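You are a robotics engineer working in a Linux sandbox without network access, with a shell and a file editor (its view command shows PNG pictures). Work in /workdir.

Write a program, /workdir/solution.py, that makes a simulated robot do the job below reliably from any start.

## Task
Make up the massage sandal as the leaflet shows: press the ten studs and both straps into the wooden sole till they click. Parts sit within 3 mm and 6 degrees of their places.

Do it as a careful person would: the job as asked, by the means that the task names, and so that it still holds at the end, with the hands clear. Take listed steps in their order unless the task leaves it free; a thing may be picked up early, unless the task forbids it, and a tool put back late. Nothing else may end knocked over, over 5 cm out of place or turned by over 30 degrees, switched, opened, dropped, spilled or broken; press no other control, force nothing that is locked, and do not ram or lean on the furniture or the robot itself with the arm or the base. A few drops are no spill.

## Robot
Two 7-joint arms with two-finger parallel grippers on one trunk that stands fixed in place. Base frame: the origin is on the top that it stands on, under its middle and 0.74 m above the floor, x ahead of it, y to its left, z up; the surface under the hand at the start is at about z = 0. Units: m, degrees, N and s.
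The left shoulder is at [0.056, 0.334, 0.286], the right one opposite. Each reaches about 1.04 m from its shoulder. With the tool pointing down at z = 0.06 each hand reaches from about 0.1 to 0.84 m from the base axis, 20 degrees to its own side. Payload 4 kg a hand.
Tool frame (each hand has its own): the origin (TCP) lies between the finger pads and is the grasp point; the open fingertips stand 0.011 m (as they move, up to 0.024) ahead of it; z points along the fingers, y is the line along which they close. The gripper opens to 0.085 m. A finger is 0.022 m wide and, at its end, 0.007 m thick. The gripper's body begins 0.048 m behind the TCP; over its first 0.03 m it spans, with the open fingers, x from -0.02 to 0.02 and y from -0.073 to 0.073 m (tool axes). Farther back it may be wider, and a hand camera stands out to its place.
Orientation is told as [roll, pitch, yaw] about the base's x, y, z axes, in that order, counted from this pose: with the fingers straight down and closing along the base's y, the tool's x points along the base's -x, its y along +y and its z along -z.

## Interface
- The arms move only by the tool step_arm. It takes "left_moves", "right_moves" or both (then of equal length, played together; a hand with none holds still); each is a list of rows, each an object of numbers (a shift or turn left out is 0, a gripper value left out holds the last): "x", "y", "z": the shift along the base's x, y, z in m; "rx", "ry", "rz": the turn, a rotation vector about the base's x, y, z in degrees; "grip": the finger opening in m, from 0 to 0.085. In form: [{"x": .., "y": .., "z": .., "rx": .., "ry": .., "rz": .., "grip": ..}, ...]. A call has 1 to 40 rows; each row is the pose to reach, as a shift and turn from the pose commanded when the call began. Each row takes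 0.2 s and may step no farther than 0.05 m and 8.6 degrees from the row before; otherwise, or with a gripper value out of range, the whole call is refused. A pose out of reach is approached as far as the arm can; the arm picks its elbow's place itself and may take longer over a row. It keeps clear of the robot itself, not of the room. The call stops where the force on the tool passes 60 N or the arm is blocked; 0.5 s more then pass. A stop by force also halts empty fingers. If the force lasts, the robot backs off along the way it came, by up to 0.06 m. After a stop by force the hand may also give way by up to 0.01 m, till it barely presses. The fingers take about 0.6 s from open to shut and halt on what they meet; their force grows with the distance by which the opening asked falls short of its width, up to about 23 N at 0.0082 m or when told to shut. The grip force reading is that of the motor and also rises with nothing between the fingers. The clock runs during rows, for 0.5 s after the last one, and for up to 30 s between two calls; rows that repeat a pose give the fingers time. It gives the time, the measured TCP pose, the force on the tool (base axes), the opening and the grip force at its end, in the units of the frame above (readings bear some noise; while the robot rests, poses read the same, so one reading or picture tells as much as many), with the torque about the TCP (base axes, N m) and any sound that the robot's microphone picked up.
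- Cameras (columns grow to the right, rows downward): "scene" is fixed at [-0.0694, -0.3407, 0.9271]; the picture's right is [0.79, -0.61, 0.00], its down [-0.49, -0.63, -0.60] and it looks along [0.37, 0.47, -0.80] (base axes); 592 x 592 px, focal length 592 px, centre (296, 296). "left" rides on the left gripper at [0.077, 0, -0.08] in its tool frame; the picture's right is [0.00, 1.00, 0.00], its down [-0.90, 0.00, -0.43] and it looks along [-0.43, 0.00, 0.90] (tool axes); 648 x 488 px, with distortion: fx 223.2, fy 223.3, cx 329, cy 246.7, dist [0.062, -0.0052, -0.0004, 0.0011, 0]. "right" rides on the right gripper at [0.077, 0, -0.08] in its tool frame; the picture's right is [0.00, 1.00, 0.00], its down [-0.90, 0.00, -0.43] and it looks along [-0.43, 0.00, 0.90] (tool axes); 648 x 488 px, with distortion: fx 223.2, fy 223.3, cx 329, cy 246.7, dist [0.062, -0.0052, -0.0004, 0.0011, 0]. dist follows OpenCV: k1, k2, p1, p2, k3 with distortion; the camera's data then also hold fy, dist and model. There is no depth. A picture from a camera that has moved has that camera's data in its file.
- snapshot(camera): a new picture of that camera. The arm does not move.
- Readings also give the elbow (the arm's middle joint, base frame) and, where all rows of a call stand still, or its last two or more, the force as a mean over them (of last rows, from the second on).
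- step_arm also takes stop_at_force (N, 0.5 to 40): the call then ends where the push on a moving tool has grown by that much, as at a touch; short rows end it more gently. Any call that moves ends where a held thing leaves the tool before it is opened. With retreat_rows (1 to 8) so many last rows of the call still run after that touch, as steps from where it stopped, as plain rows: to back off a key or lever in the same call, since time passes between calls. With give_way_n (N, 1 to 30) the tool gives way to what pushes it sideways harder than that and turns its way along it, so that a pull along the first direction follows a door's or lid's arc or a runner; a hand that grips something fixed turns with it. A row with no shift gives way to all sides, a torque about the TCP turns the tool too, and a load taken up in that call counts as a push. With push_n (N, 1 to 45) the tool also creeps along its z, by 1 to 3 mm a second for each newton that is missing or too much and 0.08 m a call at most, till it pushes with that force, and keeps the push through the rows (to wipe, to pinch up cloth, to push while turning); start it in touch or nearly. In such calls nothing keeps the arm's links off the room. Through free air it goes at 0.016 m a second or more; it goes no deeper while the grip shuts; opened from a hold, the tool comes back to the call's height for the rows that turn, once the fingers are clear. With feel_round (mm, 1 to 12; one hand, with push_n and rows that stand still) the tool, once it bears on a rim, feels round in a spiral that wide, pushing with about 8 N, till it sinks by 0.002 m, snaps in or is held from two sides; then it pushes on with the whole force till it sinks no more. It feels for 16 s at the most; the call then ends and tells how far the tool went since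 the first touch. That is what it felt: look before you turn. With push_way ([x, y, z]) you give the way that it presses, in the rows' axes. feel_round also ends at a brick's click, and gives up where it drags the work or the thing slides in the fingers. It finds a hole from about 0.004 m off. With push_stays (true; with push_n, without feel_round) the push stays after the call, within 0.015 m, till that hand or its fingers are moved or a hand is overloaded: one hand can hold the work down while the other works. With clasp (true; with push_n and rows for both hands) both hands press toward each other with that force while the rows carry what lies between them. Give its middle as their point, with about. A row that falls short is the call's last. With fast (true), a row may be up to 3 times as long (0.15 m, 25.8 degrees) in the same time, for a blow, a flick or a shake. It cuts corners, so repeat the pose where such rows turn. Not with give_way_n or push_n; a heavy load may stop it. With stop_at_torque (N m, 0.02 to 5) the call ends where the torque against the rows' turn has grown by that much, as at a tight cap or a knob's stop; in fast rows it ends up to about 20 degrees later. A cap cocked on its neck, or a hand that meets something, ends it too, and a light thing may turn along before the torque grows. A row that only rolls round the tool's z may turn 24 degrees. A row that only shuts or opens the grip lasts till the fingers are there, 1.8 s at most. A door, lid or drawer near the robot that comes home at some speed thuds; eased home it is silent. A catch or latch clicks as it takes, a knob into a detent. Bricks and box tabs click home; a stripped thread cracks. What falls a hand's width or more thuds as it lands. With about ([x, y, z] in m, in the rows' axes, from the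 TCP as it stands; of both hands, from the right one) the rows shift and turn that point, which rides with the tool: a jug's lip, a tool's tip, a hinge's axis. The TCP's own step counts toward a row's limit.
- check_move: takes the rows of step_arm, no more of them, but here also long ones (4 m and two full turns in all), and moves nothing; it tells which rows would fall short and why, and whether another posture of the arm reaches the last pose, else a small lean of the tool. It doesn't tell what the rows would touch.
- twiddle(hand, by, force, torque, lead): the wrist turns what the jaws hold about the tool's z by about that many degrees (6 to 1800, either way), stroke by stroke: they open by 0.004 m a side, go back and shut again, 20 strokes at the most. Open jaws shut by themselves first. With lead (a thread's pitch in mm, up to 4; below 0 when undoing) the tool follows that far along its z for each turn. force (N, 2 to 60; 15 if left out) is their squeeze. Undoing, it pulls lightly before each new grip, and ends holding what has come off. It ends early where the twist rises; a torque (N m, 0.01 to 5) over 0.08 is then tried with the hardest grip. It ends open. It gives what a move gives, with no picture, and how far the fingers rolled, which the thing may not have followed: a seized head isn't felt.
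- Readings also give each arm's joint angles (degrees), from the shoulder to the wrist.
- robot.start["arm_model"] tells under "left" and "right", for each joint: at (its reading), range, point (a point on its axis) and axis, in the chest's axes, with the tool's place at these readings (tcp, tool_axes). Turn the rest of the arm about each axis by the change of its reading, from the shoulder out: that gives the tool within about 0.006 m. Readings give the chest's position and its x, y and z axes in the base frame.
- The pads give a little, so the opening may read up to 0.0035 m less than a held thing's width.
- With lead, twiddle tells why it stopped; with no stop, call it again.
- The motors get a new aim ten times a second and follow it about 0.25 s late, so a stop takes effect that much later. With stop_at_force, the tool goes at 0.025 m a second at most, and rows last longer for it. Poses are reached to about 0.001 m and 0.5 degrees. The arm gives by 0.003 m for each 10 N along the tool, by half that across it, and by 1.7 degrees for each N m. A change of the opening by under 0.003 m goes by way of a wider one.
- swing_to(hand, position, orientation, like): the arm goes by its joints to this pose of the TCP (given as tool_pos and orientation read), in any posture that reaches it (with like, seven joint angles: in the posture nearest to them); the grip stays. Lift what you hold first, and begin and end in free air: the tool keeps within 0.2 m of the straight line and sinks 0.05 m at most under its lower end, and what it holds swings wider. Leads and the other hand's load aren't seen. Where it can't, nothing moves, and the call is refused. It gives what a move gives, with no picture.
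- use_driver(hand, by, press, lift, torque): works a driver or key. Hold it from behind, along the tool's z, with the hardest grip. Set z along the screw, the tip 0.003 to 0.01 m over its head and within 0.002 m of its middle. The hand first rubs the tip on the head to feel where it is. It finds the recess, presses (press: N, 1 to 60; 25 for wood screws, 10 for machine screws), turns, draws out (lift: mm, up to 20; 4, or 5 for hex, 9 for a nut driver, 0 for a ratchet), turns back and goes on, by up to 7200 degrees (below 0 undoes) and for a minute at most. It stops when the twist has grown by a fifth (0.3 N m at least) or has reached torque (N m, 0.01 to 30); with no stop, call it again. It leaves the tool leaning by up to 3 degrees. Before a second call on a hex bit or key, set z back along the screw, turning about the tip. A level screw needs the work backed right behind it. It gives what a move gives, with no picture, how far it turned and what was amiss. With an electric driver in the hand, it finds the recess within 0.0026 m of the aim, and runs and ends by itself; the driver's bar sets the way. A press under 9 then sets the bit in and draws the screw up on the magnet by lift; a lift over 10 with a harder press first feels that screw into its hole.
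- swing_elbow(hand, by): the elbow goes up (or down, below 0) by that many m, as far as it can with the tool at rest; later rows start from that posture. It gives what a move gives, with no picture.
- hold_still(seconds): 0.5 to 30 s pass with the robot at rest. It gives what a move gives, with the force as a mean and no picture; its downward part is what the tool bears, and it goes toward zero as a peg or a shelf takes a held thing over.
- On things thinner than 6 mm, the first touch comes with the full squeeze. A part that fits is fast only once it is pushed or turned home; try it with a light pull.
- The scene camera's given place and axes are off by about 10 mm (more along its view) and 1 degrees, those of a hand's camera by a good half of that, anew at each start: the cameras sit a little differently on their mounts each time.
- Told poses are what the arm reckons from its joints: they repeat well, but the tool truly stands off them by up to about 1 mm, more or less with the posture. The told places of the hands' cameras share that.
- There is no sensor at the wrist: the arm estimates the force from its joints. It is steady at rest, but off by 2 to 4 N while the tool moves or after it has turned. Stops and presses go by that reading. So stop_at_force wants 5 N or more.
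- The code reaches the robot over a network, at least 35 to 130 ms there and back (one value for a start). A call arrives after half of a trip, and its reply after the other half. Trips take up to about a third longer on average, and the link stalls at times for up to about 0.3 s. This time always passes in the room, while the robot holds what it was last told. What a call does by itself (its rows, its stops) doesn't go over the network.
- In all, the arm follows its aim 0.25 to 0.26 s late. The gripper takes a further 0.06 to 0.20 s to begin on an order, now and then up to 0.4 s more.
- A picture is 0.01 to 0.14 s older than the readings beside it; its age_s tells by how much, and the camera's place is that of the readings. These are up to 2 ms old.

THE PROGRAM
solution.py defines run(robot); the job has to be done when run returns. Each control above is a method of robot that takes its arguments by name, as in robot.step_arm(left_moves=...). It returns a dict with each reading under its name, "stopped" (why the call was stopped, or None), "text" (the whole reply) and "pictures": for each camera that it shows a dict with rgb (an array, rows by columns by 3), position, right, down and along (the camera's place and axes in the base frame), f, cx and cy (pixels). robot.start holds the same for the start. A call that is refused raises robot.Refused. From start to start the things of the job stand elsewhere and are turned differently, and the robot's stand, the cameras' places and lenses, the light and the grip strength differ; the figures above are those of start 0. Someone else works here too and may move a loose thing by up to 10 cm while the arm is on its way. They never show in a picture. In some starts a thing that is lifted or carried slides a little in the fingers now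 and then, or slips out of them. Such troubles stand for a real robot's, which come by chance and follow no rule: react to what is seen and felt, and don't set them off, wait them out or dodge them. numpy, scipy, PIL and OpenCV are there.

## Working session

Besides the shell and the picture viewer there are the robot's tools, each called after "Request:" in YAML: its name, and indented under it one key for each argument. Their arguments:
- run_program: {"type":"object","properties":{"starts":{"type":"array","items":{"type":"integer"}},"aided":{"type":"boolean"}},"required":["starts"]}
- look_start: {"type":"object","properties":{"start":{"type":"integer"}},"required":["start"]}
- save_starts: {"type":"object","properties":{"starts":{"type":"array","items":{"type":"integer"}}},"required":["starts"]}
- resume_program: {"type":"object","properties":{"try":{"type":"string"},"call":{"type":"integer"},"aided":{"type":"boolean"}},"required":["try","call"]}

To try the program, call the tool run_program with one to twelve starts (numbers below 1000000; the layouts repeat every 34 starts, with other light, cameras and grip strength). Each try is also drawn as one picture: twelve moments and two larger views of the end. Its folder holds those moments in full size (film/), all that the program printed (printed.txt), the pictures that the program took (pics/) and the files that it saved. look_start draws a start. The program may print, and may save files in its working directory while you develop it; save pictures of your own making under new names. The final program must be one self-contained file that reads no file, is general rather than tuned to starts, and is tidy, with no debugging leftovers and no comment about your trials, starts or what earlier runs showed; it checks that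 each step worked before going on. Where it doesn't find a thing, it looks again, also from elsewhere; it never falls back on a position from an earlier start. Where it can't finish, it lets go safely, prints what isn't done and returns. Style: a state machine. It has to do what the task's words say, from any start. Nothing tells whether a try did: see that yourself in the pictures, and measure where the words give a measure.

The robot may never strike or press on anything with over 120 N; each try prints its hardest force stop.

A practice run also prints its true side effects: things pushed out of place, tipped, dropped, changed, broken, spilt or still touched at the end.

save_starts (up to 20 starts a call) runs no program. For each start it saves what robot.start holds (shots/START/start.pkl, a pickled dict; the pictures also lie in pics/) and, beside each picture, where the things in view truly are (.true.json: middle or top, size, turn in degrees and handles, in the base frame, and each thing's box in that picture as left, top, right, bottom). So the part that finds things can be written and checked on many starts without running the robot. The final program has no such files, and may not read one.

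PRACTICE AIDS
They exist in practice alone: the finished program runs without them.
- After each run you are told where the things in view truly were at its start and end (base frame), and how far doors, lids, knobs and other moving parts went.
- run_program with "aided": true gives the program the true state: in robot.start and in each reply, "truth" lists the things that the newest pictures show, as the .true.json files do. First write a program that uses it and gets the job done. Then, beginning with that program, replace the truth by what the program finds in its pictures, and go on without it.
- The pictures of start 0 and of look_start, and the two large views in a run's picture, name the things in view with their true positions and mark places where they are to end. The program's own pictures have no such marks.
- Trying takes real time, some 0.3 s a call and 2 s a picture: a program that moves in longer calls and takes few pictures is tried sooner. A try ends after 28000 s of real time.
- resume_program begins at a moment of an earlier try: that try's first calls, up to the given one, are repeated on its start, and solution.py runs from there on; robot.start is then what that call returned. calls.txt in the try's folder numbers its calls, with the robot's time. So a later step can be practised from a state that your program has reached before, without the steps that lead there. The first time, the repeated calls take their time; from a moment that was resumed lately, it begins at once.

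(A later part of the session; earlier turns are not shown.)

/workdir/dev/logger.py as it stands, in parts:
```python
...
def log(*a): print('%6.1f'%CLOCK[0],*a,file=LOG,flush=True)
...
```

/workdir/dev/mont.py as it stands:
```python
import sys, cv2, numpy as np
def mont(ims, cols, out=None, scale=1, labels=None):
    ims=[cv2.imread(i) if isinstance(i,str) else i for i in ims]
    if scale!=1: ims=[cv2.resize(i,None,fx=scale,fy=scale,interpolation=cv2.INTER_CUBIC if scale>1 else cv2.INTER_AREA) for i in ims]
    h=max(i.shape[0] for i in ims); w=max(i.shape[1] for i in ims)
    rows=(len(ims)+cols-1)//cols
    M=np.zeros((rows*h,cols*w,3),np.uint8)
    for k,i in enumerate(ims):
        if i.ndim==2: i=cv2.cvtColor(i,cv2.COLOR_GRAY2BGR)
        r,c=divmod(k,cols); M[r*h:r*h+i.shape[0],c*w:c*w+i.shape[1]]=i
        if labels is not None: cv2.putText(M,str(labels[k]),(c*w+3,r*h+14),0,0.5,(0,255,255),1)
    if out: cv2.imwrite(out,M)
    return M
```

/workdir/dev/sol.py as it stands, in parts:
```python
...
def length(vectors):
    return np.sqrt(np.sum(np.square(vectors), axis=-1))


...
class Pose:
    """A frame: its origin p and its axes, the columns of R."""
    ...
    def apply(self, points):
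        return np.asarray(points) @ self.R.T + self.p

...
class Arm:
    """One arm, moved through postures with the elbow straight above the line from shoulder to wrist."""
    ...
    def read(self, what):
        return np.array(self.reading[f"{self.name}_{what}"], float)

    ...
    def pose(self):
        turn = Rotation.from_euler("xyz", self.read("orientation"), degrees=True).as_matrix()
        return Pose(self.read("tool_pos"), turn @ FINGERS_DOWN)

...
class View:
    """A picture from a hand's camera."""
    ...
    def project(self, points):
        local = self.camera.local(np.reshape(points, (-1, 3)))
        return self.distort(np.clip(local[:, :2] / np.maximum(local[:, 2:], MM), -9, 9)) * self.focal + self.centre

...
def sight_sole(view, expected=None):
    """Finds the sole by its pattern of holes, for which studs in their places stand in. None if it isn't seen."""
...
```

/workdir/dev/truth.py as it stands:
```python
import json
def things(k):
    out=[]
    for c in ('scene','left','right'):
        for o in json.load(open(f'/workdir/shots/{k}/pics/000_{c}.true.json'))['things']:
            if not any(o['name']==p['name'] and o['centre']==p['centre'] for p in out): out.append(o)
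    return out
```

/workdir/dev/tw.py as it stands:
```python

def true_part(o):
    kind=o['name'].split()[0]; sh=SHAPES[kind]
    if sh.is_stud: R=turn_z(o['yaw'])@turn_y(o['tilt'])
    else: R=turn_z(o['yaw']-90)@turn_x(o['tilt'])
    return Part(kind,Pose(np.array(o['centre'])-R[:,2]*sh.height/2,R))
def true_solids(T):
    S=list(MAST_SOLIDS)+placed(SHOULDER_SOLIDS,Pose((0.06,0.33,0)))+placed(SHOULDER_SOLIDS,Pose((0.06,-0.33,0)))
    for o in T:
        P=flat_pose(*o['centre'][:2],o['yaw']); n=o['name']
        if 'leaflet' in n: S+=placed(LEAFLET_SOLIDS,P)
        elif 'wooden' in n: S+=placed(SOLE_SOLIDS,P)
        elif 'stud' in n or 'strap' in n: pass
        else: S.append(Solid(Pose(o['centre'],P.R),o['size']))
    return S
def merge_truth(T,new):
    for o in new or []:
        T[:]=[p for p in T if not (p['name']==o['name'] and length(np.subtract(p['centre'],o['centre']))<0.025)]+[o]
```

```bash
cd /workdir; grep -v pic runs/008_start0/log.txt | cut -c1-150 | head -50; grep -E "cal \[|SETB" runs/008_start15/log.txt; tail -5 runs/008_start0/calls.txt
```

```text
   1.6   #1 l 5 [454.4, 298.6, 350.0] err [-0.4, -0.2, -0.3] 0.1 F [2.0, 0.4, -0.7] gap 85.3 j3 -79  
   2.9   #2 r 4 [450.4, -92.2, 350.0] err [0.0, -0.1, 0.7] 0.0 F [-0.3, -0.5, -0.4] gap 85.3 j3 -30  
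  15.4   #5 l 19 [170.0, 600.0, 320.0] err [-0.6, 0.5, -0.0] 0.4 F [2.7, -3.0, -0.4] gap 85.3 j3 3  
  19.3   #7 l 15 [420.0, 500.0, 320.0] err [-0.6, 0.0, 0.6] 0.4 F [0.3, -3.0, -0.5] gap 85.3 j3 -19  
  24.4   #9 l 21 [200.0, 90.0, 320.0] err [-0.2, -0.2, 0.3] 0.3 F [1.8, -3.3, -1.1] gap 85.3 j3 -43  
  28.5   #11 l 16 [400.0, 240.0, 320.0] err [-0.2, 1.0, -0.1] 0.5 F [2.2, -4.2, -0.9] gap 85.3 j3 -31  
  32.6   #13 l 16 [280.0, 580.0, 320.0] err [-0.9, 0.5, 0.6] 0.3 F [1.2, -3.1, -0.2] gap 85.3 j3 -6  
  34.2   #15 l 4 [214.9, 598.3, 320.0] err [-0.4, 0.1, 0.6] 0.2 F [0.5, -3.3, -1.1] gap 85.3 j3 0  
  37.8   #16 r 15 [420.0, -200.0, 320.0] err [0.8, 1.0, -0.1] 0.5 F [-0.3, -4.6, -2.3] gap 85.3 j3 -27  
  40.2   #18 r 7 [400.0, 20.0, 320.0] err [-0.1, -1.0, -0.4] 0.2 F [-0.1, -4.5, -2.7] gap 85.3 j3 -31  
  45.8   #20 r 23 [210.0, 70.0, 320.0] err [0.1, -1.1, -0.9] 0.2 F [0.1, -1.1, -1.1] gap 85.3 j3 -76  
  49.3   #22 r 13 [200.0, -100.0, 320.0] err [0.0, -0.0, 0.9] 0.5 F [-1.5, -2.7, -1.0] gap 85.3 j3 -63  
  55.6   #24 r 27 [300.0, -400.0, 320.0] err [-0.2, 0.2, 0.2] 0.4 F [0.2, -0.6, -2.3] gap 85.3 j3 -58  
  61.7   #26 r 26 [214.9, -598.7, 320.0] err [-0.3, -0.2, 0.2] 0.5 F [-0.1, -4.4, -2.3] gap 85.3 j3 -27  
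  66.3   #27 l 20 [371.0, 142.0, 200.0] err [-0.6, -0.5, 0.1] 0.2 F [1.2, -1.2, -0.5] gap 85.3 j3 -50  
  70.1   #29 l 14 [371.0, 142.0, 130.0] err [0.3, 0.2, 0.6] 0.2 F [1.8, -2.0, 0.0] gap 85.3 j3 -20  
  73.8   #31 l 14 [371.0, 142.0, 130.0] err [0.1, -0.1, 0.0] 0.2 F [0.4, -3.3, -1.1] gap 85.3 j3 6  
  79.8   #33 l 25 [371.0, 142.0, 120.0] err [0.1, 0.4, 0.7] 0.3 F [0.9, -1.8, -1.4] gap 85.3 j3 -47  
  79.8 cal [14, 14, 13, 14] 0.11533271958998337 [8.2, 0.7, -2.0] [371.3, 141.8, 0.0] [0.371 0.142 0.014]
  82.4   #35 l 8 [332.7, 374.7, 105.0] err [-0.4, -0.2, 0.5] 0.2 F [1.5, -0.8, -1.1] gap 85.3 j3 -34  
  86.7   #37 l 17 [156.5, 543.0, 105.0] err [-0.4, 0.2, 1.0] 0.3 F [0.2, -3.5, 0.2] gap 85.3 j3 0  
  90.8   #39 l 15 [262.0, 123.5, 82.0] err [-0.9, 0.2, 0.4] 0.2 F [2.1, -1.0, -1.6] gap 85.3 j3 -24  
  94.4   #41 l 13 [166.5, -51.0, 82.0] err [-0.5, 0.2, 0.1] 0.2 F [2.4, 1.2, -0.5] gap 85.3 j3 -46  
  96.0   #43 l 3 [249.5, -74.0, 82.0] err [0.4, 0.4, 0.5] 0.1 F [1.8, 0.0, -0.1] gap 85.3 j3 -46  
 100.3   #45 l 17 [307.2, 162.7, 82.0] err [0.0, 0.4, 0.4] 0.3 F [0.6, -2.4, -1.1] gap 85.3 j3 -17  
 101.6   #47 l 2 [310.2, 200.7, 84.0] err [-0.1, 0.2, 0.0] 0.3 F [0.7, -2.1, 0.4] gap 85.3 j3 -17  
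 105.9   #49 l 17 [252.5, -36.0, 84.0] err [-0.7, -0.1, 0.2] 0.3 F [3.2, -0.5, -0.8] gap 85.3 j3 -47  
 111.2   #51 l 22 [214.9, 598.3, 320.0] err [-0.6, -0.2, 0.3] 0.1 F [1.4, -2.3, -1.2] gap 85.3 j3 -9  
 117.5   #52 r 28 [371.0, 142.0, 200.0] err [-0.7, -0.1, 0.4] 0.4 F [-1.4, -0.3, 0.0] gap 85.3 j3 -64  
 121.2   #54 r 14 [371.0, 142.0, 130.0] err [0.1, -0.5, 0.5] 0.3 F [0.2, -1.0, -2.2] gap 85.3 j3 -39  
 124.9   #56 r 14 [371.0, 142.0, 130.0] err [0.3, -0.3, 0.0] 0.5 F [-2.0, -4.7, -2.6] gap 85.3 j3 -15  
 130.4   #58 r 23 [371.0, 142.0, 120.0] err [0.2, -0.3, 0.7] 0.3 F [-1.4, -2.9, -1.6] gap 85.3 j3 -63  
 130.4 cal [14, 14, 14, 13] 0.164107551835659 [0.6, -5.4, 4.0] [370.8, 142.0, 0.0] [0.371 0.142 0.014]
 137.4   #60 r 30 [410.2, -143.3, 90.0] err [0.1, 0.5, 0.4] 0.5 F [0.5, -4.1, -2.5] gap 85.3 j3 4  
 140.3   #62 r 10 [267.8, -173.3, 90.0] err [0.4, -0.4, 0.8] 0.3 F [0.7, -3.2, -0.9] gap 85.3 j3 22  
 143.9   #64 r 13 [474.3, -65.3, 83.0] err [-0.2, -0.4, 0.5] 0.2 F [-1.0, -3.8, -3.0] gap 85.3 j3 -5  
 146.6   #66 r 9 [306.0, -162.5, 83.0] err [-0.0, -0.1, 0.2] 0.3 F [-2.2, -2.2, -2.4] gap 85.3 j3 12  
 148.1   #68 r 3 [346.0, -111.5, 82.0] err [0.7, -0.1, -0.0] 0.2 F [-1.9, -4.2, -3.8] gap 85.3 j3 13  
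 151.6   #70 r 13 [171.5, -16.0, 82.0] err [-0.2, -0.4, 0.3] 0.5 F [0.9, -4.8, -2.5] gap 85.3 j3 -12  
 153.0   #72 r 2 [157.5, 22.0, 84.0] err [0.2, -0.3, 0.6] 0.5 F [-0.9, -3.9, -4.2] gap 85.3 j3 -11  
 156.4   #74 r 13 [332.0, -73.5, 84.0] err [-0.1, -0.2, 0.4] 0.5 F [-1.6, -3.2, -2.6] gap 85.3 j3 12  
 163.5   #76 r 31 [214.9, -598.7, 320.0] err [-0.3, 0.2, 0.1] 0.5 F [-0.8, -4.3, -1.9] gap 85.3 j3 26  
  90.4 cal [14, 14, 14, 14] 0.1357429807492564 [-0.7, 2.9, 5.7] [318.5, 179.6, 0.0] [0.318 0.18  0.014]
 141.0 cal [14, 14, 14, 12] 0.11274117874159553 [1.5, -0.6, -2.5] [317.8, 179.1, 0.0] [0.318 0.18  0.014]
72 153.0 s step_arm
73 153.2 s snapshot
74 156.4 s step_arm
75 156.7 s snapshot
76 163.5 s step_arm
```

Request:
run_program:
  starts: [1,3,4,5,10,11,16,17,29,30]
  aided: true

```text
start 1: the program ran to its end; ended at 173 s after 72 calls; force stops 0; side effects: none; picture: runs/009_start1/film.png
truly, at the start (base frame, m): wooden sole middle [0.313, 0.165, 0.014], turned -91.0 degrees; red massage stud middle [0.132, 0.229, 0.012], turned -142.0 degrees; blue massage stud middle [0.195, 0.087, 0.012], turned 21.0 degrees; blue massage stud middle [0.419, -0.061, 0.019], turned -73.0 degrees; yellow massage stud middle [0.2, 0.405, 0.014], turned 116.0 degrees; yellow massage stud middle [0.464, -0.1, 0.014], turned 23.0 degrees; red massage stud middle [0.458, 0.267, 0.012], turned -90.0 degrees; red massage stud middle [0.145, 0.468, 0.012], turned 27.0 degrees; blue massage stud middle [0.396, 0.201, 0.012], turned 93.0 degrees; yellow massage stud middle [0.436, 0.21, 0.014], turned 58.0 degrees; blue massage stud middle [0.421, 0.285, 0.012], turned 18.0 degrees; brown instep strap middle [0.299, 0.627, 0.035], turned 167.0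 degrees; black toe strap middle [0.323, -0.153, 0.036], turned -90.0 degrees; sandal parts board middle [0.323, -0.095, 0.009], turned -90.0 degrees; sandal leaflet middle [0.608, 0.25, 0.133], turned -87.0 degrees; sandal parts board middle [0.323, 0.455, 0.009], turned -90.0 degrees
truly, at the end (base frame, m): wooden sole middle [0.313, 0.165, 0.014], turned -91.0 degrees; red massage stud middle [0.132, 0.229, 0.012], turned -142.0 degrees; blue massage stud middle [0.195, 0.087, 0.012], turned 21.0 degrees; yellow massage stud middle [0.2, 0.405, 0.014], turned 116.0 degrees; red massage stud middle [0.145, 0.468, 0.012], turned 27.0 degrees; brown instep strap middle [0.299, 0.627, 0.035], turned 167.0 degrees; sandal parts board middle [0.323, 0.455, 0.009], turned -90.0 degrees; upturned shoe middle [0.478, -0.33, 0.08], turned -90.0 degrees

start 3: the program ran to its end; ended at 177 s after 76 calls; force stops 0; side effects: none; picture: runs/009_start3/film.png
truly, at the start (base frame, m): wooden sole middle [0.268, 0.13, 0.014], turned -90.0 degrees; red massage stud middle [0.379, 0.091, 0.012], turned 122.0 degrees; blue massage stud middle [0.384, 0.151, 0.012], turned 6.0 degrees; blue massage stud middle [0.346, -0.276, 0.012], turned -26.0 degrees; yellow massage stud middle [0.226, 0.524, 0.014], turned 52.0 degrees; yellow massage stud middle [0.308, -0.245, 0.007], turned 176.0 degrees; red massage stud middle [0.406, 0.423, 0.012], turned 153.0 degrees; red massage stud middle [0.131, 0.092, 0.012], turned -127.0 degrees; blue massage stud middle [0.177, 0.052, 0.012], turned -99.0 degrees; yellow massage stud middle [0.184, -0.268, 0.014], turned 110.0 degrees; blue massage stud middle [0.362, 0.261, 0.012], turned 158.0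 degrees; brown instep strap middle [0.127, 0.197, 0.035], turned -86.0 degrees; black toe strap middle [0.275, -0.186, 0.036], turned -94.0 degrees; sandal leaflet middle [0.521, 0.138, 0.133], turned -94.0 degrees; upturned shoe middle [0.428, -0.38, 0.08], turned -90.0 degrees; sandal parts board middle [0.279, -0.128, 0.009], turned -94.0 degrees
truly, at the end (base frame, m): wooden sole middle [0.291, 0.149, 0.014], turned -89.0 degrees; red massage stud middle [0.379, 0.091, 0.012], turned 122.0 degrees; blue massage stud middle [0.384, 0.151, 0.012], turned 6.0 degrees; blue massage stud middle [0.346, -0.276, 0.012], turned -26.0 degrees; yellow massage stud middle [0.226, 0.524, 0.014], turned 52.0 degrees; red massage stud middle [0.406, 0.423, 0.012], turned 153.0 degrees; red massage stud middle [0.131, 0.092, 0.012], turned -127.0 degrees; blue massage stud middle [0.177, 0.052, 0.012], turned -99.0 degrees; yellow massage stud middle [0.184, -0.268, 0.014], turned 110.0 degrees; blue massage stud middle [0.362, 0.261, 0.012], turned 158.0 degrees; brown instep strap middle [0.127, 0.197, 0.035], turned -86.0 degrees; black toe strap middle [0.275, -0.186, 0.036], turned -94.0 degrees; sandal parts board middle [0.273, 0.394, 0.009], turned -90.0 degrees; upturned shoe middle [0.428, -0.38, 0.08], turned -90.0 degrees; cream tray middle [0.133, 0.885, 0.018], turned -90.0 degrees

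start 4: the program ran to its end; ended at 206 s after 76 calls; force stops 0; side effects: none; picture: runs/009_start4/film.png
truly, at the start (base frame, m): wooden sole middle [0.279, 0.149, 0.014], turned -94.0 degrees; red massage stud middle [0.439, -0.279, 0.012], turned 44.0 degrees; blue massage stud middle [0.174, -0.089, 0.012], turned 80.0 degrees; yellow massage stud middle [0.347, 0.541, 0.014], turned -94.0 degrees; yellow massage stud middle [0.143, -0.019, 0.014], turned -107.0 degrees; red massage stud middle [0.198, 0.522, 0.012], turned 54.0 degrees; yellow massage stud middle [0.103, -0.007, 0.014], turned -159.0 degrees; blue massage stud middle [0.135, 0.052, 0.012], turned 122.0 degrees; brown instep strap middle [0.14, 0.361, 0.035], turned 177.0 degrees; black toe strap middle [0.135, -0.236, 0.028], turned -164.0 degrees; upturned shoe middle [0.428, -0.38, 0.08], turned -90.0 degrees; sandal parts board middle [0.273, 0.405, 0.009], turned -90.0 degrees; sandal parts board middle [0.273, -0.145, 0.009], turned -90.0 degrees; sandal leaflet middle [0.551, 0.083, 0.133], turned -85.0 degrees
truly, at the end (base frame, m): wooden sole middle [0.279, 0.149, 0.014], turned -94.0 degrees; red massage stud middle [0.439, -0.279, 0.012], turned 44.0 degrees; blue massage stud middle [0.174, -0.089, 0.012], turned 80.0 degrees; yellow massage stud middle [0.347, 0.541, 0.014], turned -94.0 degrees; yellow massage stud middle [0.143, -0.019, 0.014], turned -107.0 degrees; red massage stud middle [0.198, 0.522, 0.012], turned 54.0 degrees; yellow massage stud middle [0.103, -0.007, 0.014], turned -159.0 degrees; blue massage stud middle [0.135, 0.052, 0.012], turned 122.0 degrees; brown instep strap middle [0.14, 0.361, 0.035], turned 177.0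 degrees; black toe strap middle [0.135, -0.236, 0.028], turned -164.0 degrees; sandal parts board middle [0.273, 0.405, 0.009], turned -90.0 degrees; upturned shoe middle [0.428, -0.38, 0.08], turned -90.0 degrees; cream tray middle [0.133, 0.885, 0.018], turned -90.0 degrees

start 5: the program ran to its end; ended at 171 s after 76 calls; force stops 0; side effects: none; picture: runs/009_start5/film.png
truly, at the start (base frame, m): wooden sole middle [0.343, 0.174, 0.014], turned -115.0 degrees; red massage stud middle [0.24, -0.235, 0.012], turned 149.0 degrees; blue massage stud middle [0.203, 0.055, 0.012], turned -91.0 degrees; blue massage stud middle [0.209, -0.123, 0.012], turned -61.0 degrees; yellow massage stud middle [0.427, 0.469, 0.014], turned -69.0 degrees; yellow massage stud middle [0.137, 0.1, 0.014], turned 103.0 degrees; red massage stud middle [0.469, 0.562, 0.012], turned -67.0 degrees; red massage stud middle [0.456, 0.387, 0.012], turned -139.0 degrees; blue massage stud middle [0.204, -0.026, 0.012], turned 85.0 degrees; yellow massage stud middle [0.443, -0.211, 0.014], turned -8.0 degrees; blue massage stud middle [0.317, 0.602, 0.012], turned 120.0 degrees; brown instep strap middle [0.178, 0.398, 0.035], turned -36.0 degrees; black toe strap middle [0.461, -0.128, 0.031], turned 81.0 degrees; sandal parts board middle [0.323, -0.095, 0.009], turned -90.0 degrees; sandal leaflet middle [0.593, 0.182, 0.133], turned -91.0 degrees; upturned shoe middle [0.478, -0.33, 0.08], turned -90.0 degrees
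truly, at the end (base frame, m): wooden sole middle [0.343, 0.174, 0.014], turned -115.0 degrees; red massage stud middle [0.24, -0.235, 0.012], turned 149.0 degrees; blue massage stud middle [0.203, 0.055, 0.012], turned -91.0 degrees; blue massage stud middle [0.209, -0.123, 0.012], turned -61.0 degrees; yellow massage stud middle [0.427, 0.469, 0.014], turned -69.0 degrees; yellow massage stud middle [0.137, 0.1, 0.014], turned 103.0 degrees; red massage stud middle [0.469, 0.562, 0.012], turned -67.0 degrees; red massage stud middle [0.456, 0.387, 0.012], turned -139.0 degrees; blue massage stud middle [0.204, -0.026, 0.012], turned 85.0 degrees; yellow massage stud middle [0.443, -0.211, 0.014], turned -8.0 degrees; blue massage stud middle [0.317, 0.602, 0.012], turned 120.0 degrees; brown instep strap middle [0.178, 0.398, 0.035], turned -36.0 degrees; black toe strap middle [0.461, -0.128, 0.031], turned 81.0 degrees; sandal parts board middle [0.323, 0.455, 0.009], turned -90.0 degrees; upturned shoe middle [0.478, -0.33, 0.08], turned -90.0 degrees

start 10: the program ran to its end; ended at 178 s after 76 calls; force stops 0; side effects: none; picture: runs/009_start10/film.png
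truly, at the start (base frame, m): wooden sole middle [0.253, 0.097, 0.014], turned -5.0 degrees; red massage stud middle [0.113, -0.128, 0.012], turned -129.0 degrees; blue massage stud middle [0.068, 0.439, 0.012], turned 145.0 degrees; blue massage stud middle [0.267, -0.006, 0.012], turned 41.0 degrees; yellow massage stud middle [0.392, 0.006, 0.014], turned 124.0 degrees; red massage stud middle [0.186, 0.541, 0.012], turned 111.0 degrees; red massage stud middle [0.401, 0.279, 0.012], turned -82.0 degrees; blue massage stud middle [0.388, 0.221, 0.012], turned 125.0 degrees; yellow massage stud middle [0.411, -0.27, 0.014], turned -95.0 degrees; blue massage stud middle [0.357, 0.538, 0.012], turned 65.0 degrees; brown instep strap middle [0.216, 0.25, 0.035], turned -140.0 degrees; black toe strap middle [0.176, -0.248, 0.028], turned -159.0 degrees; sandal leaflet middle [0.539, 0.045, 0.133], turned -94.0 degrees; sandal parts board middle [0.273, 0.405, 0.009], turned -90.0 degrees; upturned shoe middle [0.428, -0.38, 0.08], turned -90.0 degrees; sandal parts board middle [0.273, -0.133, 0.009], turned -91.0 degrees
truly, at the end (base frame, m): wooden sole middle [0.253, 0.097, 0.014], turned -5.0 degrees; red massage stud middle [0.113, -0.128, 0.012], turned -129.0 degrees; blue massage stud middle [0.068, 0.439, 0.012], turned 145.0 degrees; blue massage stud middle [0.267, -0.006, 0.012], turned 41.0 degrees; yellow massage stud middle [0.392, 0.006, 0.014], turned 124.0 degrees; red massage stud middle [0.186, 0.541, 0.012], turned 111.0 degrees; red massage stud middle [0.401, 0.279, 0.012], turned -82.0 degrees; yellow massage stud middle [0.411, -0.27, 0.014], turned -95.0 degrees; blue massage stud middle [0.357, 0.538, 0.012], turned 65.0 degrees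; brown instep strap middle [0.216, 0.25, 0.035], turned -140.0 degrees; black toe strap middle [0.176, -0.248, 0.028], turned -159.0 degrees; sandal parts board middle [0.273, 0.405, 0.009], turned -90.0 degrees; upturned shoe middle [0.428, -0.38, 0.08], turned -90.0 degrees; cream tray middle [0.133, 0.885, 0.018], turned -90.0 degrees

start 11: the program ran to its end; ended at 182 s after 76 calls; force stops 0; side effects: none; picture: runs/009_start11/film.png
truly, at the start (base frame, m): wooden sole middle [0.268, 0.13, 0.014], turned -90.0 degrees; red massage stud middle [0.125, -0.118, 0.009], turned -89.0 degrees; blue massage stud middle [0.135, 0.089, 0.012], turned 43.0 degrees; blue massage stud middle [0.254, -0.327, 0.012], turned 100.0 degrees; yellow massage stud middle [0.17, 0.249, 0.014], turned -78.0 degrees; yellow massage stud middle [0.347, 0.051, 0.014], turned -77.0 degrees; red massage stud middle [0.096, 0.132, 0.012], turned -12.0 degrees; red massage stud middle [0.351, 0.097, 0.012], turned -143.0 degrees; blue massage stud middle [0.129, 0.03, 0.012], turned 155.0 degrees; yellow massage stud middle [0.392, 0.201, 0.014], turned 132.0 degrees; blue massage stud middle [0.373, 0.274, 0.012], turned 176.0 degrees; brown instep strap middle [0.405, 0.4, 0.035], turned -4.0 degrees; black toe strap middle [0.178, -0.048, 0.028], turned -83.0 degrees; sandal leaflet middle [0.519, 0.047, 0.133], turned -89.0 degrees; sandal parts board middle [0.282, -0.159, 0.009], turned -86.0 degrees; upturned shoe middle [0.428, -0.38, 0.08], turned -90.0 degrees
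truly, at the end (base frame, m): wooden sole middle [0.268, 0.13, 0.014], turned -90.0 degrees; red massage stud middle [0.125, -0.118, 0.009], turned -89.0 degrees; blue massage stud middle [0.135, 0.089, 0.012], turned 43.0 degrees; blue massage stud middle [0.254, -0.327, 0.012], turned 100.0 degrees; yellow massage stud middle [0.17, 0.249, 0.014], turned -78.0 degrees; yellow massage stud middle [0.347, 0.051, 0.014], turned -77.0 degrees; red massage stud middle [0.096, 0.132, 0.012], turned -12.0 degrees; red massage stud middle [0.351, 0.097, 0.012], turned -143.0 degrees; blue massage stud middle [0.129, 0.03, 0.012], turned 155.0 degrees; yellow massage stud middle [0.392, 0.201, 0.014], turned 132.0 degrees; blue massage stud middle [0.373, 0.274, 0.012], turned 176.0 degrees; brown instep strap middle [0.405, 0.4, 0.035], turned -4.0 degrees; black toe strap middle [0.178, -0.048, 0.028], turned -83.0 degrees; sandal parts board middle [0.273, 0.405, 0.009], turned -90.0 degrees; upturned shoe middle [0.428, -0.38, 0.08], turned -90.0 degrees; cream tray middle [0.133, 0.885, 0.018], turned -90.0 degrees

start 16: the program ran to its end; ended at 173 s after 76 calls; force stops 0; side effects: none; picture: runs/009_start16/film.png
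truly, at the start (base frame, m): wooden sole middle [0.309, 0.175, 0.014], turned -90.0 degrees; red massage stud middle [0.418, -0.005, 0.019], turned 140.0 degrees; blue massage stud middle [0.194, 0.405, 0.012], turned -155.0 degrees; blue massage stud middle [0.228, -0.149, 0.02], turned 112.0 degrees; yellow massage stud middle [0.424, 0.52, 0.014], turned 35.0 degrees; yellow massage stud middle [0.526, -0.059, 0.014], turned 96.0 degrees; red massage stud middle [0.296, 0.59, 0.012], turned 69.0 degrees; red massage stud middle [0.209, 0.207, 0.012], turned 157.0 degrees; yellow massage stud middle [0.399, 0.059, 0.014], turned -98.0 degrees; blue massage stud middle [0.207, 0.338, 0.012], turned -104.0 degrees; brown instep strap middle [0.174, 0.51, 0.018], turned 117.0 degrees; black toe strap middle [0.384, -0.192, 0.028], turned 112.0 degrees; sandal parts board middle [0.323, 0.455, 0.009], turned -90.0 degrees; sandal parts board middle [0.323, -0.095, 0.009], turned -90.0 degrees; sandal leaflet middle [0.57, 0.204, 0.133], turned -91.0 degrees; upturned shoe middle [0.478, -0.33, 0.08], turned -90.0 degrees
truly, at the end (base frame, m): wooden sole middle [0.309, 0.175, 0.014], turned -90.0 degrees; blue massage stud middle [0.194, 0.405, 0.012], turned -155.0 degrees; blue massage stud middle [0.228, -0.149, 0.02], turned 112.0 degrees; yellow massage stud middle [0.424, 0.52, 0.014], turned 35.0 degrees; red massage stud middle [0.296, 0.59, 0.012], turned 69.0 degrees; red massage stud middle [0.209, 0.207, 0.012], turned 157.0 degrees; blue massage stud middle [0.194, -0.137, 0.012], turned 9.0 degrees; blue massage stud middle [0.207, 0.338, 0.012], turned -104.0 degrees; brown instep strap middle [0.174, 0.51, 0.018], turned 117.0 degrees;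 black toe strap middle [0.384, -0.192, 0.028], turned 112.0 degrees; sandal parts board middle [0.323, 0.455, 0.009], turned -90.0 degrees; upturned shoe middle [0.478, -0.33, 0.08], turned -90.0 degrees

start 17: the program ran to its end; ended at 160 s after 68 calls; force stops 0; side effects: none; picture: runs/009_start17/film.png
truly, at the start (base frame, m): wooden sole middle [0.318, 0.18, 0.014], turned -90.0 degrees; blue massage stud middle [0.479, 0.408, 0.012], turned -77.0 degrees; blue massage stud middle [0.233, 0.244, 0.012], turned 103.0 degrees; yellow massage stud middle [0.222, 0.378, 0.014], turned 32.0 degrees; yellow massage stud middle [0.399, 0.159, 0.014], turned -75.0 degrees; red massage stud middle [0.337, 0.607, 0.012], turned 87.0 degrees; red massage stud middle [0.222, 0.497, 0.012], turned -99.0 degrees; blue massage stud middle [0.423, -0.084, 0.02], turned 63.0 degrees; yellow massage stud middle [0.397, 0.215, 0.014], turned 158.0 degrees; blue massage stud middle [0.439, 0.173, 0.012], turned -7.0 degrees; brown instep strap middle [0.435, 0.29, 0.035], turned -24.0 degrees; black toe strap middle [0.336, -0.224, 0.013], turned 108.0 degrees; sandal leaflet middle [0.601, 0.14, 0.133], turned -91.0 degrees; sandal parts board middle [0.323, 0.455, 0.009], turned -90.0 degrees; sandal parts board middle [0.323, -0.095, 0.009], turned -102.0 degrees
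truly, at the end (base frame, m): wooden sole middle [0.318, 0.18, 0.014], turned -90.0 degrees; blue massage stud middle [0.479, 0.408, 0.012], turned -77.0 degrees; blue massage stud middle [0.233, 0.244, 0.012], turned 103.0 degrees; yellow massage stud middle [0.222, 0.378, 0.014], turned 32.0 degrees; yellow massage stud middle [0.399, 0.159, 0.014], turned -75.0 degrees; red massage stud middle [0.337, 0.607, 0.012], turned 87.0 degrees; red massage stud middle [0.222, 0.497, 0.012], turned -99.0 degrees; blue massage stud middle [0.423, -0.084, 0.02], turned 63.0 degrees; yellow massage stud middle [0.397, 0.215, 0.014], turned 158.0 degrees; blue massage stud middle [0.439, 0.173, 0.012], turned -7.0 degrees; brown instep strap middle [0.435, 0.29, 0.035], turned -24.0 degrees; black toe strap middle [0.336, -0.224, 0.013], turned 108.0 degrees; sandal parts board middle [0.323, 0.455, 0.009], turned -90.0 degrees; upturned shoe middle [0.478, -0.33, 0.08], turned -90.0 degrees

start 29: the program ran to its end; ended at 169 s after 72 calls; force stops 0; side effects: none; picture: runs/009_start29/film.png
truly, at the start (base frame, m): wooden sole middle [0.301, 0.177, 0.014], turned -89.0 degrees; red massage stud middle [0.177, 0.059, 0.012], turned -109.0 degrees; blue massage stud middle [0.38, 0.347, 0.012], turned -125.0 degrees; blue massage stud middle [0.202, 0.247, 0.012], turned -43.0 degrees; yellow massage stud middle [0.426, 0.307, 0.014], turned 41.0 degrees; yellow massage stud middle [0.431, 0.223, 0.014], turned -64.0 degrees; red massage stud middle [0.28, 0.614, 0.012], turned 113.0 degrees; red massage stud middle [0.136, 0.372, 0.012], turned -109.0 degrees; blue massage stud middle [0.426, -0.02, 0.008], turned -85.0 degrees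; yellow massage stud middle [0.497, -0.061, 0.014], turned -6.0 degrees; blue massage stud middle [0.4, 0.074, 0.012], turned 79.0 degrees; brown instep strap middle [0.47, 0.53, 0.035], turned -168.0 degrees; black toe strap middle [0.333, -0.176, 0.035], turned -51.0 degrees; sandal parts board middle [0.323, 0.455, 0.009], turned -90.0 degrees; sandal parts board middle [0.319, -0.092, 0.009], turned -86.0 degrees; sandal leaflet middle [0.588, 0.225, 0.133], turned -95.0 degrees
truly, at the end (base frame, m): wooden sole middle [0.301, 0.177, 0.014], turned -89.0 degrees; red massage stud middle [0.177, 0.059, 0.012], turned -109.0 degrees; blue massage stud middle [0.38, 0.347, 0.012], turned -125.0 degrees; blue massage stud middle [0.202, 0.247, 0.012], turned -43.0 degrees; yellow massage stud middle [0.431, 0.223, 0.014], turned -64.0 degrees; red massage stud middle [0.28, 0.614, 0.012], turned 113.0 degrees; red massage stud middle [0.136, 0.372, 0.012], turned -109.0 degrees; blue massage stud middle [0.426, -0.02, 0.008], turned -85.0 degrees; blue massage stud middle [0.4, 0.074, 0.012], turned 79.0 degrees; brown instep strap middle [0.47, 0.53, 0.035], turned -168.0 degrees; black toe strap middle [0.333, -0.176, 0.035], turned -51.0 degrees; sandal parts board middle [0.323, 0.455, 0.009], turned -90.0 degrees; upturned shoe middle [0.478, -0.33, 0.08], turned -90.0 degrees

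start 30: the program ran to its end; ended at 170 s after 76 calls; force stops 0; side effects: none; picture: runs/009_start30/film.png
truly, at the start (base frame, m): wooden sole middle [0.281, 0.193, 0.014], turned -109.0 degrees; red massage stud middle [0.427, 0.025, 0.012], turned 90.0 degrees; blue massage stud middle [0.423, 0.224, 0.012], turned 136.0 degrees; blue massage stud middle [0.373, 0.004, 0.02], turned 170.0 degrees; yellow massage stud middle [0.194, 0.456, 0.014], turned 162.0 degrees; yellow massage stud middle [0.095, -0.005, 0.014], turned -72.0 degrees; red massage stud middle [0.417, 0.457, 0.02], turned 64.0 degrees; red massage stud middle [0.194, 0.392, 0.012], turned -9.0 degrees; blue massage stud middle [0.442, 0.076, 0.012], turned -82.0 degrees; yellow massage stud middle [0.43, 0.134, 0.014], turned 61.0 degrees; blue massage stud middle [0.064, 0.437, 0.012], turned 146.0 degrees; brown instep strap middle [0.318, 0.594, 0.035], turned -93.0 degrees; black toe strap middle [0.205, -0.157, 0.028], turned 180.0 degrees; sandal parts board middle [0.323, 0.455, 0.009], turned -90.0 degrees; sandal parts board middle [0.323, -0.095, 0.009], turned -90.0 degrees; sandal leaflet middle [0.603, 0.147, 0.133], turned -99.0 degrees
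truly, at the end (base frame, m): wooden sole middle [0.281, 0.193, 0.014], turned -109.0 degrees; red massage stud middle [0.427, 0.025, 0.012], turned 90.0 degrees; blue massage stud middle [0.423, 0.224, 0.012], turned 136.0 degrees; blue massage stud middle [0.373, 0.004, 0.02], turned 170.0 degrees; yellow massage stud middle [0.194, 0.456, 0.014], turned 162.0 degrees; yellow massage stud middle [0.095, -0.005, 0.014], turned -72.0 degrees; red massage stud middle [0.417, 0.457, 0.02], turned 64.0 degrees; red massage stud middle [0.194, 0.392, 0.012], turned -9.0 degrees; blue massage stud middle [0.442, 0.076, 0.012], turned -82.0 degrees; yellow massage stud middle [0.43, 0.134, 0.014], turned 61.0 degrees; blue massage stud middle [0.064, 0.437, 0.012], turned 146.0 degrees; brown instep strap middle [0.318, 0.594, 0.035], turned -93.0 degrees; black toe strap middle [0.205, -0.157, 0.028], turned 180.0 degrees; sandal parts board middle [0.323, 0.455, 0.009], turned -90.0 degrees; upturned shoe middle [0.478, -0.33, 0.08], turned -90.0 degrees
```

```bash
cd /workdir; grep -E "cal \[|SETB|Trace" runs/009*/log.txt | sed 's/runs.009_//; s/.log.txt//' | cut -c1-120
cat > dev/off.py <<'E'
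import sys,glob,pickle,time,os
sys.path.insert(0,'/workdir/dev')
exec(compile(''.join(open(f).read() for f in sorted(glob.glob('/workdir/src/*.py'))),'/workdir/dev/sol.py','exec'))
open('/workdir/dev/sol.py','w').write(''.join(open(f).read() for f in sorted(glob.glob('/workdir/src/*.py'))))
exec(open('/workdir/dev/tw.py').read())
from mont import mont
from truth import things
np.set_printoptions(precision=2,suppress=True,linewidth=170)
def r1(x): return np.round(np.asarray(x,float),1).tolist()
DATA=sorted(glob.glob('/workdir/runs/00[89]_*'),key=lambda d:int(d.split('start')[1]))
def load(d,want=lambda i,e:True):
    L=pickle.load(open(d+'/log.pkl','rb'))
    class R: start=L[0]['read']
    arms={n:Arm(R,n) for n in ('left','right')}; V=[]; T=[]; merge_truth(T,R.start.get('truth'))
    for i,e in enumerate(L):
        if 'pic' not in e or 'read' not in e: continue
        a=arms[e['cam']]; a.reading=e['read']; a.camera_mount=Pose(*e['mount']); merge_truth(T,e['truth'])
        if want(i,e):
            v=View(e['pic'],a); v.tag=e['tag']; v.truth=e['truth']; v.index=i; v.tool=a.pose; v.call=e['call']; V.append(v)
    for a in arms.values(): a.aim=a.parking
    return arms,V,T
PAL=dict(red=(0,0,255),blue=(255,80,0),yellow=(0,255,255),black=(255,0,255),brown=(0,110,255),mat=(0,70,0),wood=(90,120,120),white=(200,200,200))
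def labels(v): return np.clip(sum(v.colours[k][...,None]*np.array(c,np.float32) for k,c in PAL.items()),0,255).astype(np.uint8)
def crop(im,uv,r,s):
    return cv2.warpAffine(im,np.array([[s,0,(r-uv[0])*s],[0,s,(r-uv[1])*s]],float),(int(2*r*s),int(2*r*s)),flags=cv2.INTER_LINEAR)
def draw(im,v,part,uv,r,s,col=(255,255,255)):
    m=np.zeros(im.shape[:2],np.uint8)
    for h in part.shape.hulls: cv2.fillConvexPoly(m,cv2.convexHull(np.round((v.project(part.pose.apply(h))-uv+r)*s).astype(np.int32)),1)
    cv2.drawContours(im,cv2.findContours(m,cv2.RETR_LIST,cv2.CHAIN_APPROX_NONE)[0],-1,col,1); return im
def tparts(T): return [true_part(o) for o in T if 'stud' in o['name'] or 'strap' in o['name']]
def target(v,T):
    _,k,x,y=v.tag.split(); return min([p for p in tparts(T) if p.kind==k],key=lambda p:length(p.middle[:2]-[float(x),float(y)]))
def bgr(v): return v.rgb[...,::-1].copy()
E
cat > /tmp/t1.py <<'E'
exec(open('/workdir/dev/off.py').read())
ims=[];lab=[]
for d in DATA:
    arms,V,T=load(d,lambda i,e:e['tag'].startswith('close'))
    for v in V:
        p=target(v,T)
        if p.shape.is_stud and (p.tilt>7 or (p.kind=='yellow' and d.endswith('t29'))):
            uv=v.project(p.middle)[0]; r,s=32,3
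            ims+=[crop(bgr(v),uv,r,s),draw(crop(labels(v),uv,r,s),v,p,uv,r,s)]; lab+=[d.split('start')[1]+' t%d'%p.tilt,'']
mont(ims,8,'/workdir/v/a.png',1,lab)
E
python /tmp/t1.py
```

```text
start1:  85.5 cal [14, 14, 14, 14] 0.16162298447718693 [-2.7, 1.5, 0.4] [313.7, 164.8, 0.0] [0.313 0.165 0.014]
start1: 145.9 cal [14, 14, 14, 12] 0.3589177681516167 [1.0, -2.4, 8.3] [313.2, 164.5, 0.0] [0.313 0.165 0.014]
start10:  81.1 cal [14, 14, 14, 13] 0.2308009092505533 [3.0, 2.8, -2.0] [252.8, 96.5, 0.0] [0.253 0.097 0.014]
start10: 141.7 cal [14, 14, 14, 14] 0.4295697364347665 [-3.1, -2.7, 1.2] [252.6, 96.9, 0.0] [0.253 0.097 0.014]
start11:  91.1 cal [14, 14, 14, 12] 0.11868163735933102 [-4.6, -4.2, -3.6] [267.8, 129.5, 0.0] [0.268 0.13  0.014]
start11: 143.2 cal [14, 14, 14, 11] 0.15555876679511332 [6.9, 5.5, -3.4] [266.9, 129.5, 0.0] [0.268 0.13  0.014]
start16:  89.1 cal [14, 14, 14, 14] 0.17248642698152172 [-0.6, -1.5, 2.6] [309.2, 174.6, 0.0] [0.309 0.175 0.014]
start16: 138.3 cal [14] 0.07617947147514914 [0.0, -3.8, 10.7] [307.2, 168.2, 0.0] [0.309 0.175 0.014]
start17:  89.4 cal [14, 14, 14, 14] 0.2220606921177091 [-3.2, 1.9, -1.0] [316.9, 180.0, 0.0] [0.318 0.18  0.014]
start17: 140.1 cal [14, 14, 14, 12] 0.2558437461567681 [7.7, -0.4, 2.6] [318.6, 179.7, 0.0] [0.318 0.18  0.014]
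start29:  90.8 cal [13, 14, 14, 14] 0.15197999714148924 [5.6, 1.1, -5.0] [301.1, 176.0, 0.0] [0.301 0.177 0.014]
start29: 144.9 cal [14, 13, 14, 11] 0.19158177759278536 [7.4, -4.1, 7.8] [300.2, 176.0, 0.0] [0.301 0.177 0.014]
start3:  81.9 cal [14, 14, 14, 13] 0.1490192358324997 [-4.9, 3.2, -1.6] [267.5, 129.0, 0.0] [0.268 0.13  0.014]
start3: 136.6 cal [14, 14, 14, 12] 0.11980214786356688 [4.9, -1.1, -0.7] [291.8, 148.7, 0.0] [0.268 0.13  0.014]
start30:  90.6 cal [14, 14, 14] 0.10951147981388114 [0.3, 4.4, -10.1] [280.1, 192.6, 0.0] [0.281 0.193 0.014]
start30: 138.9 cal [14, 13, 13, 12] 0.13832329564533616 [4.3, 0.7, -9.4] [281.3, 193.0, 0.0] [0.281 0.193 0.014]
start4:  98.9 cal [14, 14, 14, 14] 0.1110023847413666 [-1.0, 2.1, -9.8] [279.9, 148.2, 0.0] [0.279 0.149 0.014]
start4: 161.6 cal [14, 14, 14, 11] 0.13807837979667037 [-0.6, -0.1, -1.4] [279.4, 149.4, 0.0] [0.279 0.149 0.014]
start5:  79.6 cal [14, 13, 13, 14] 0.0967910944312412 [-2.0, 1.3, -6.6] [342.9, 173.4, 0.0] [0.343 0.174 0.014]
start5: 134.6 cal [14, 12, 14, 11] 0.29498604541422574 [-2.2, 5.7, -6.4] [341.9, 172.4, 0.0] [0.343 0.174 0.014]
```

View /workdir/v/a.png

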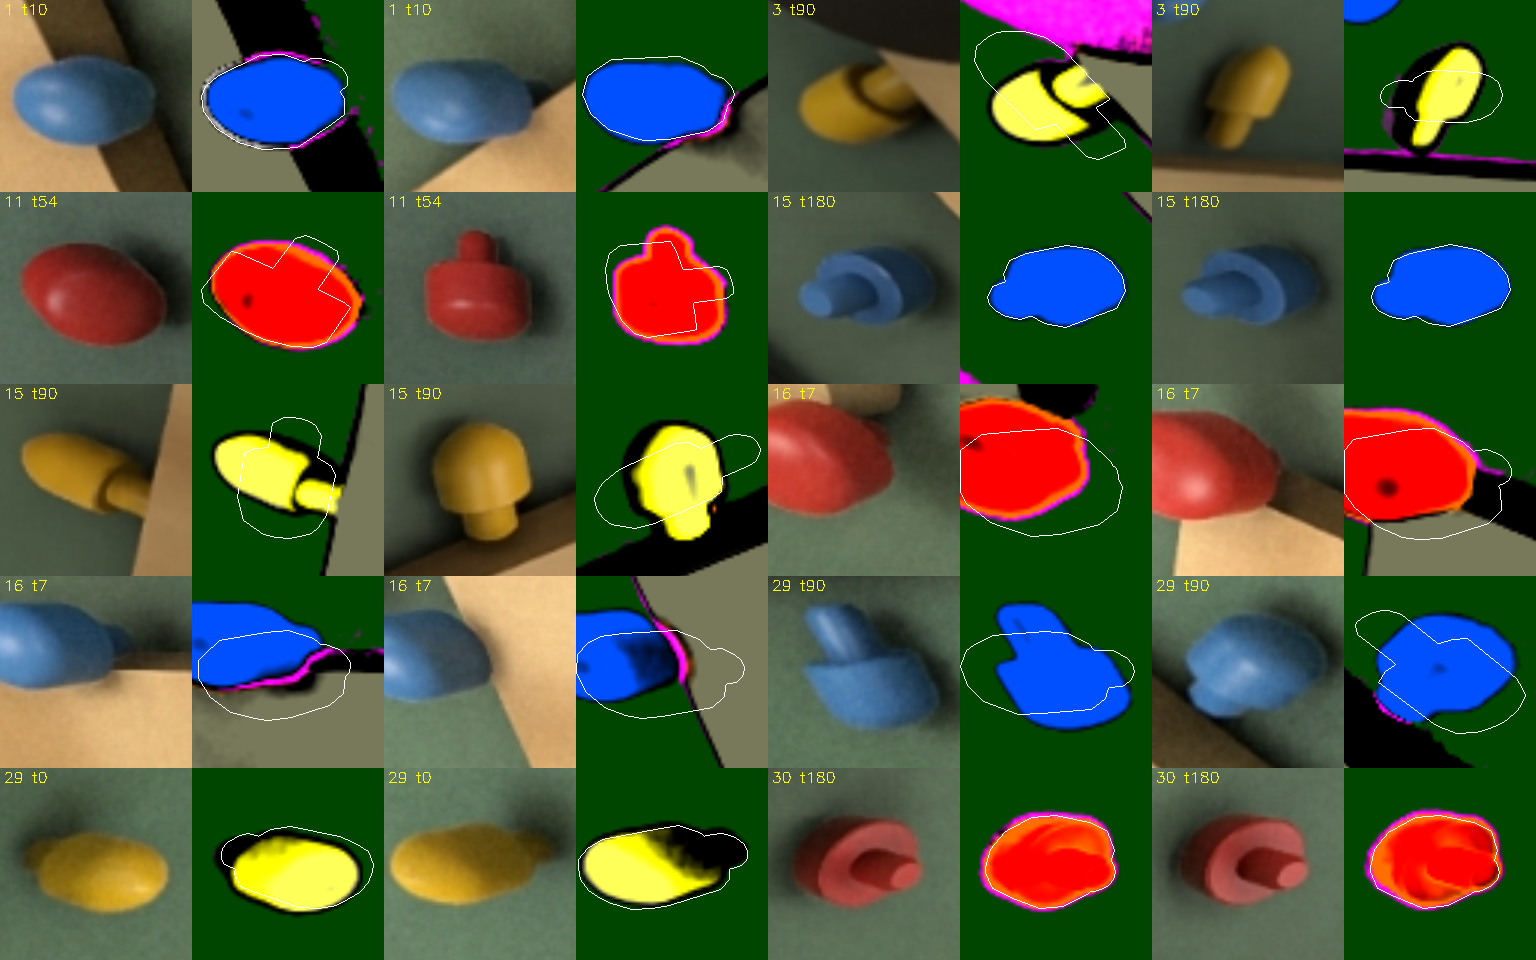

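```bash
cd /workdir && cat > /tmp/t2.py <<'E'
exec(open('/workdir/dev/off.py').read())
ims=[];lab=[]
for d in DATA:
    arms,V,T=load(d,lambda i,e:e['tag'].startswith(('close b','cal')) and 'blue' not in e['tag'])
    seen=set()
    for v in V:
        if v.tag=='cal':
            if d.endswith(('t16','t30')) and not sight_sole(v) and v.arm.name not in seen:
                seen.add(v.arm.name); uv=np.array([324,200]); r,s=190,0.5
                ims+=[crop(bgr(v),uv,r,s),crop(labels(v),uv,r,s)]; lab+=[d.split('start')[1],'']
            continue
        p=target(v,T)
        if p.kind in seen or (p.kind=='brown' and p.tilt<1 and int(d.split('start')[1])%2): continue
        seen.add(p.kind); uv=v.project(p.middle)[0]; r,s=95,1
        ims+=[crop(bgr(v),uv,r,s),draw(crop(labels(v),uv,r,s),v,p,uv,r,s)]; lab+=[d.split('start')[1]+' t%d'%p.tilt,'']
mont(ims,8,'/workdir/v/a.png',1,lab)
E
python /tmp/t2.py
```

```text
(no output)
```

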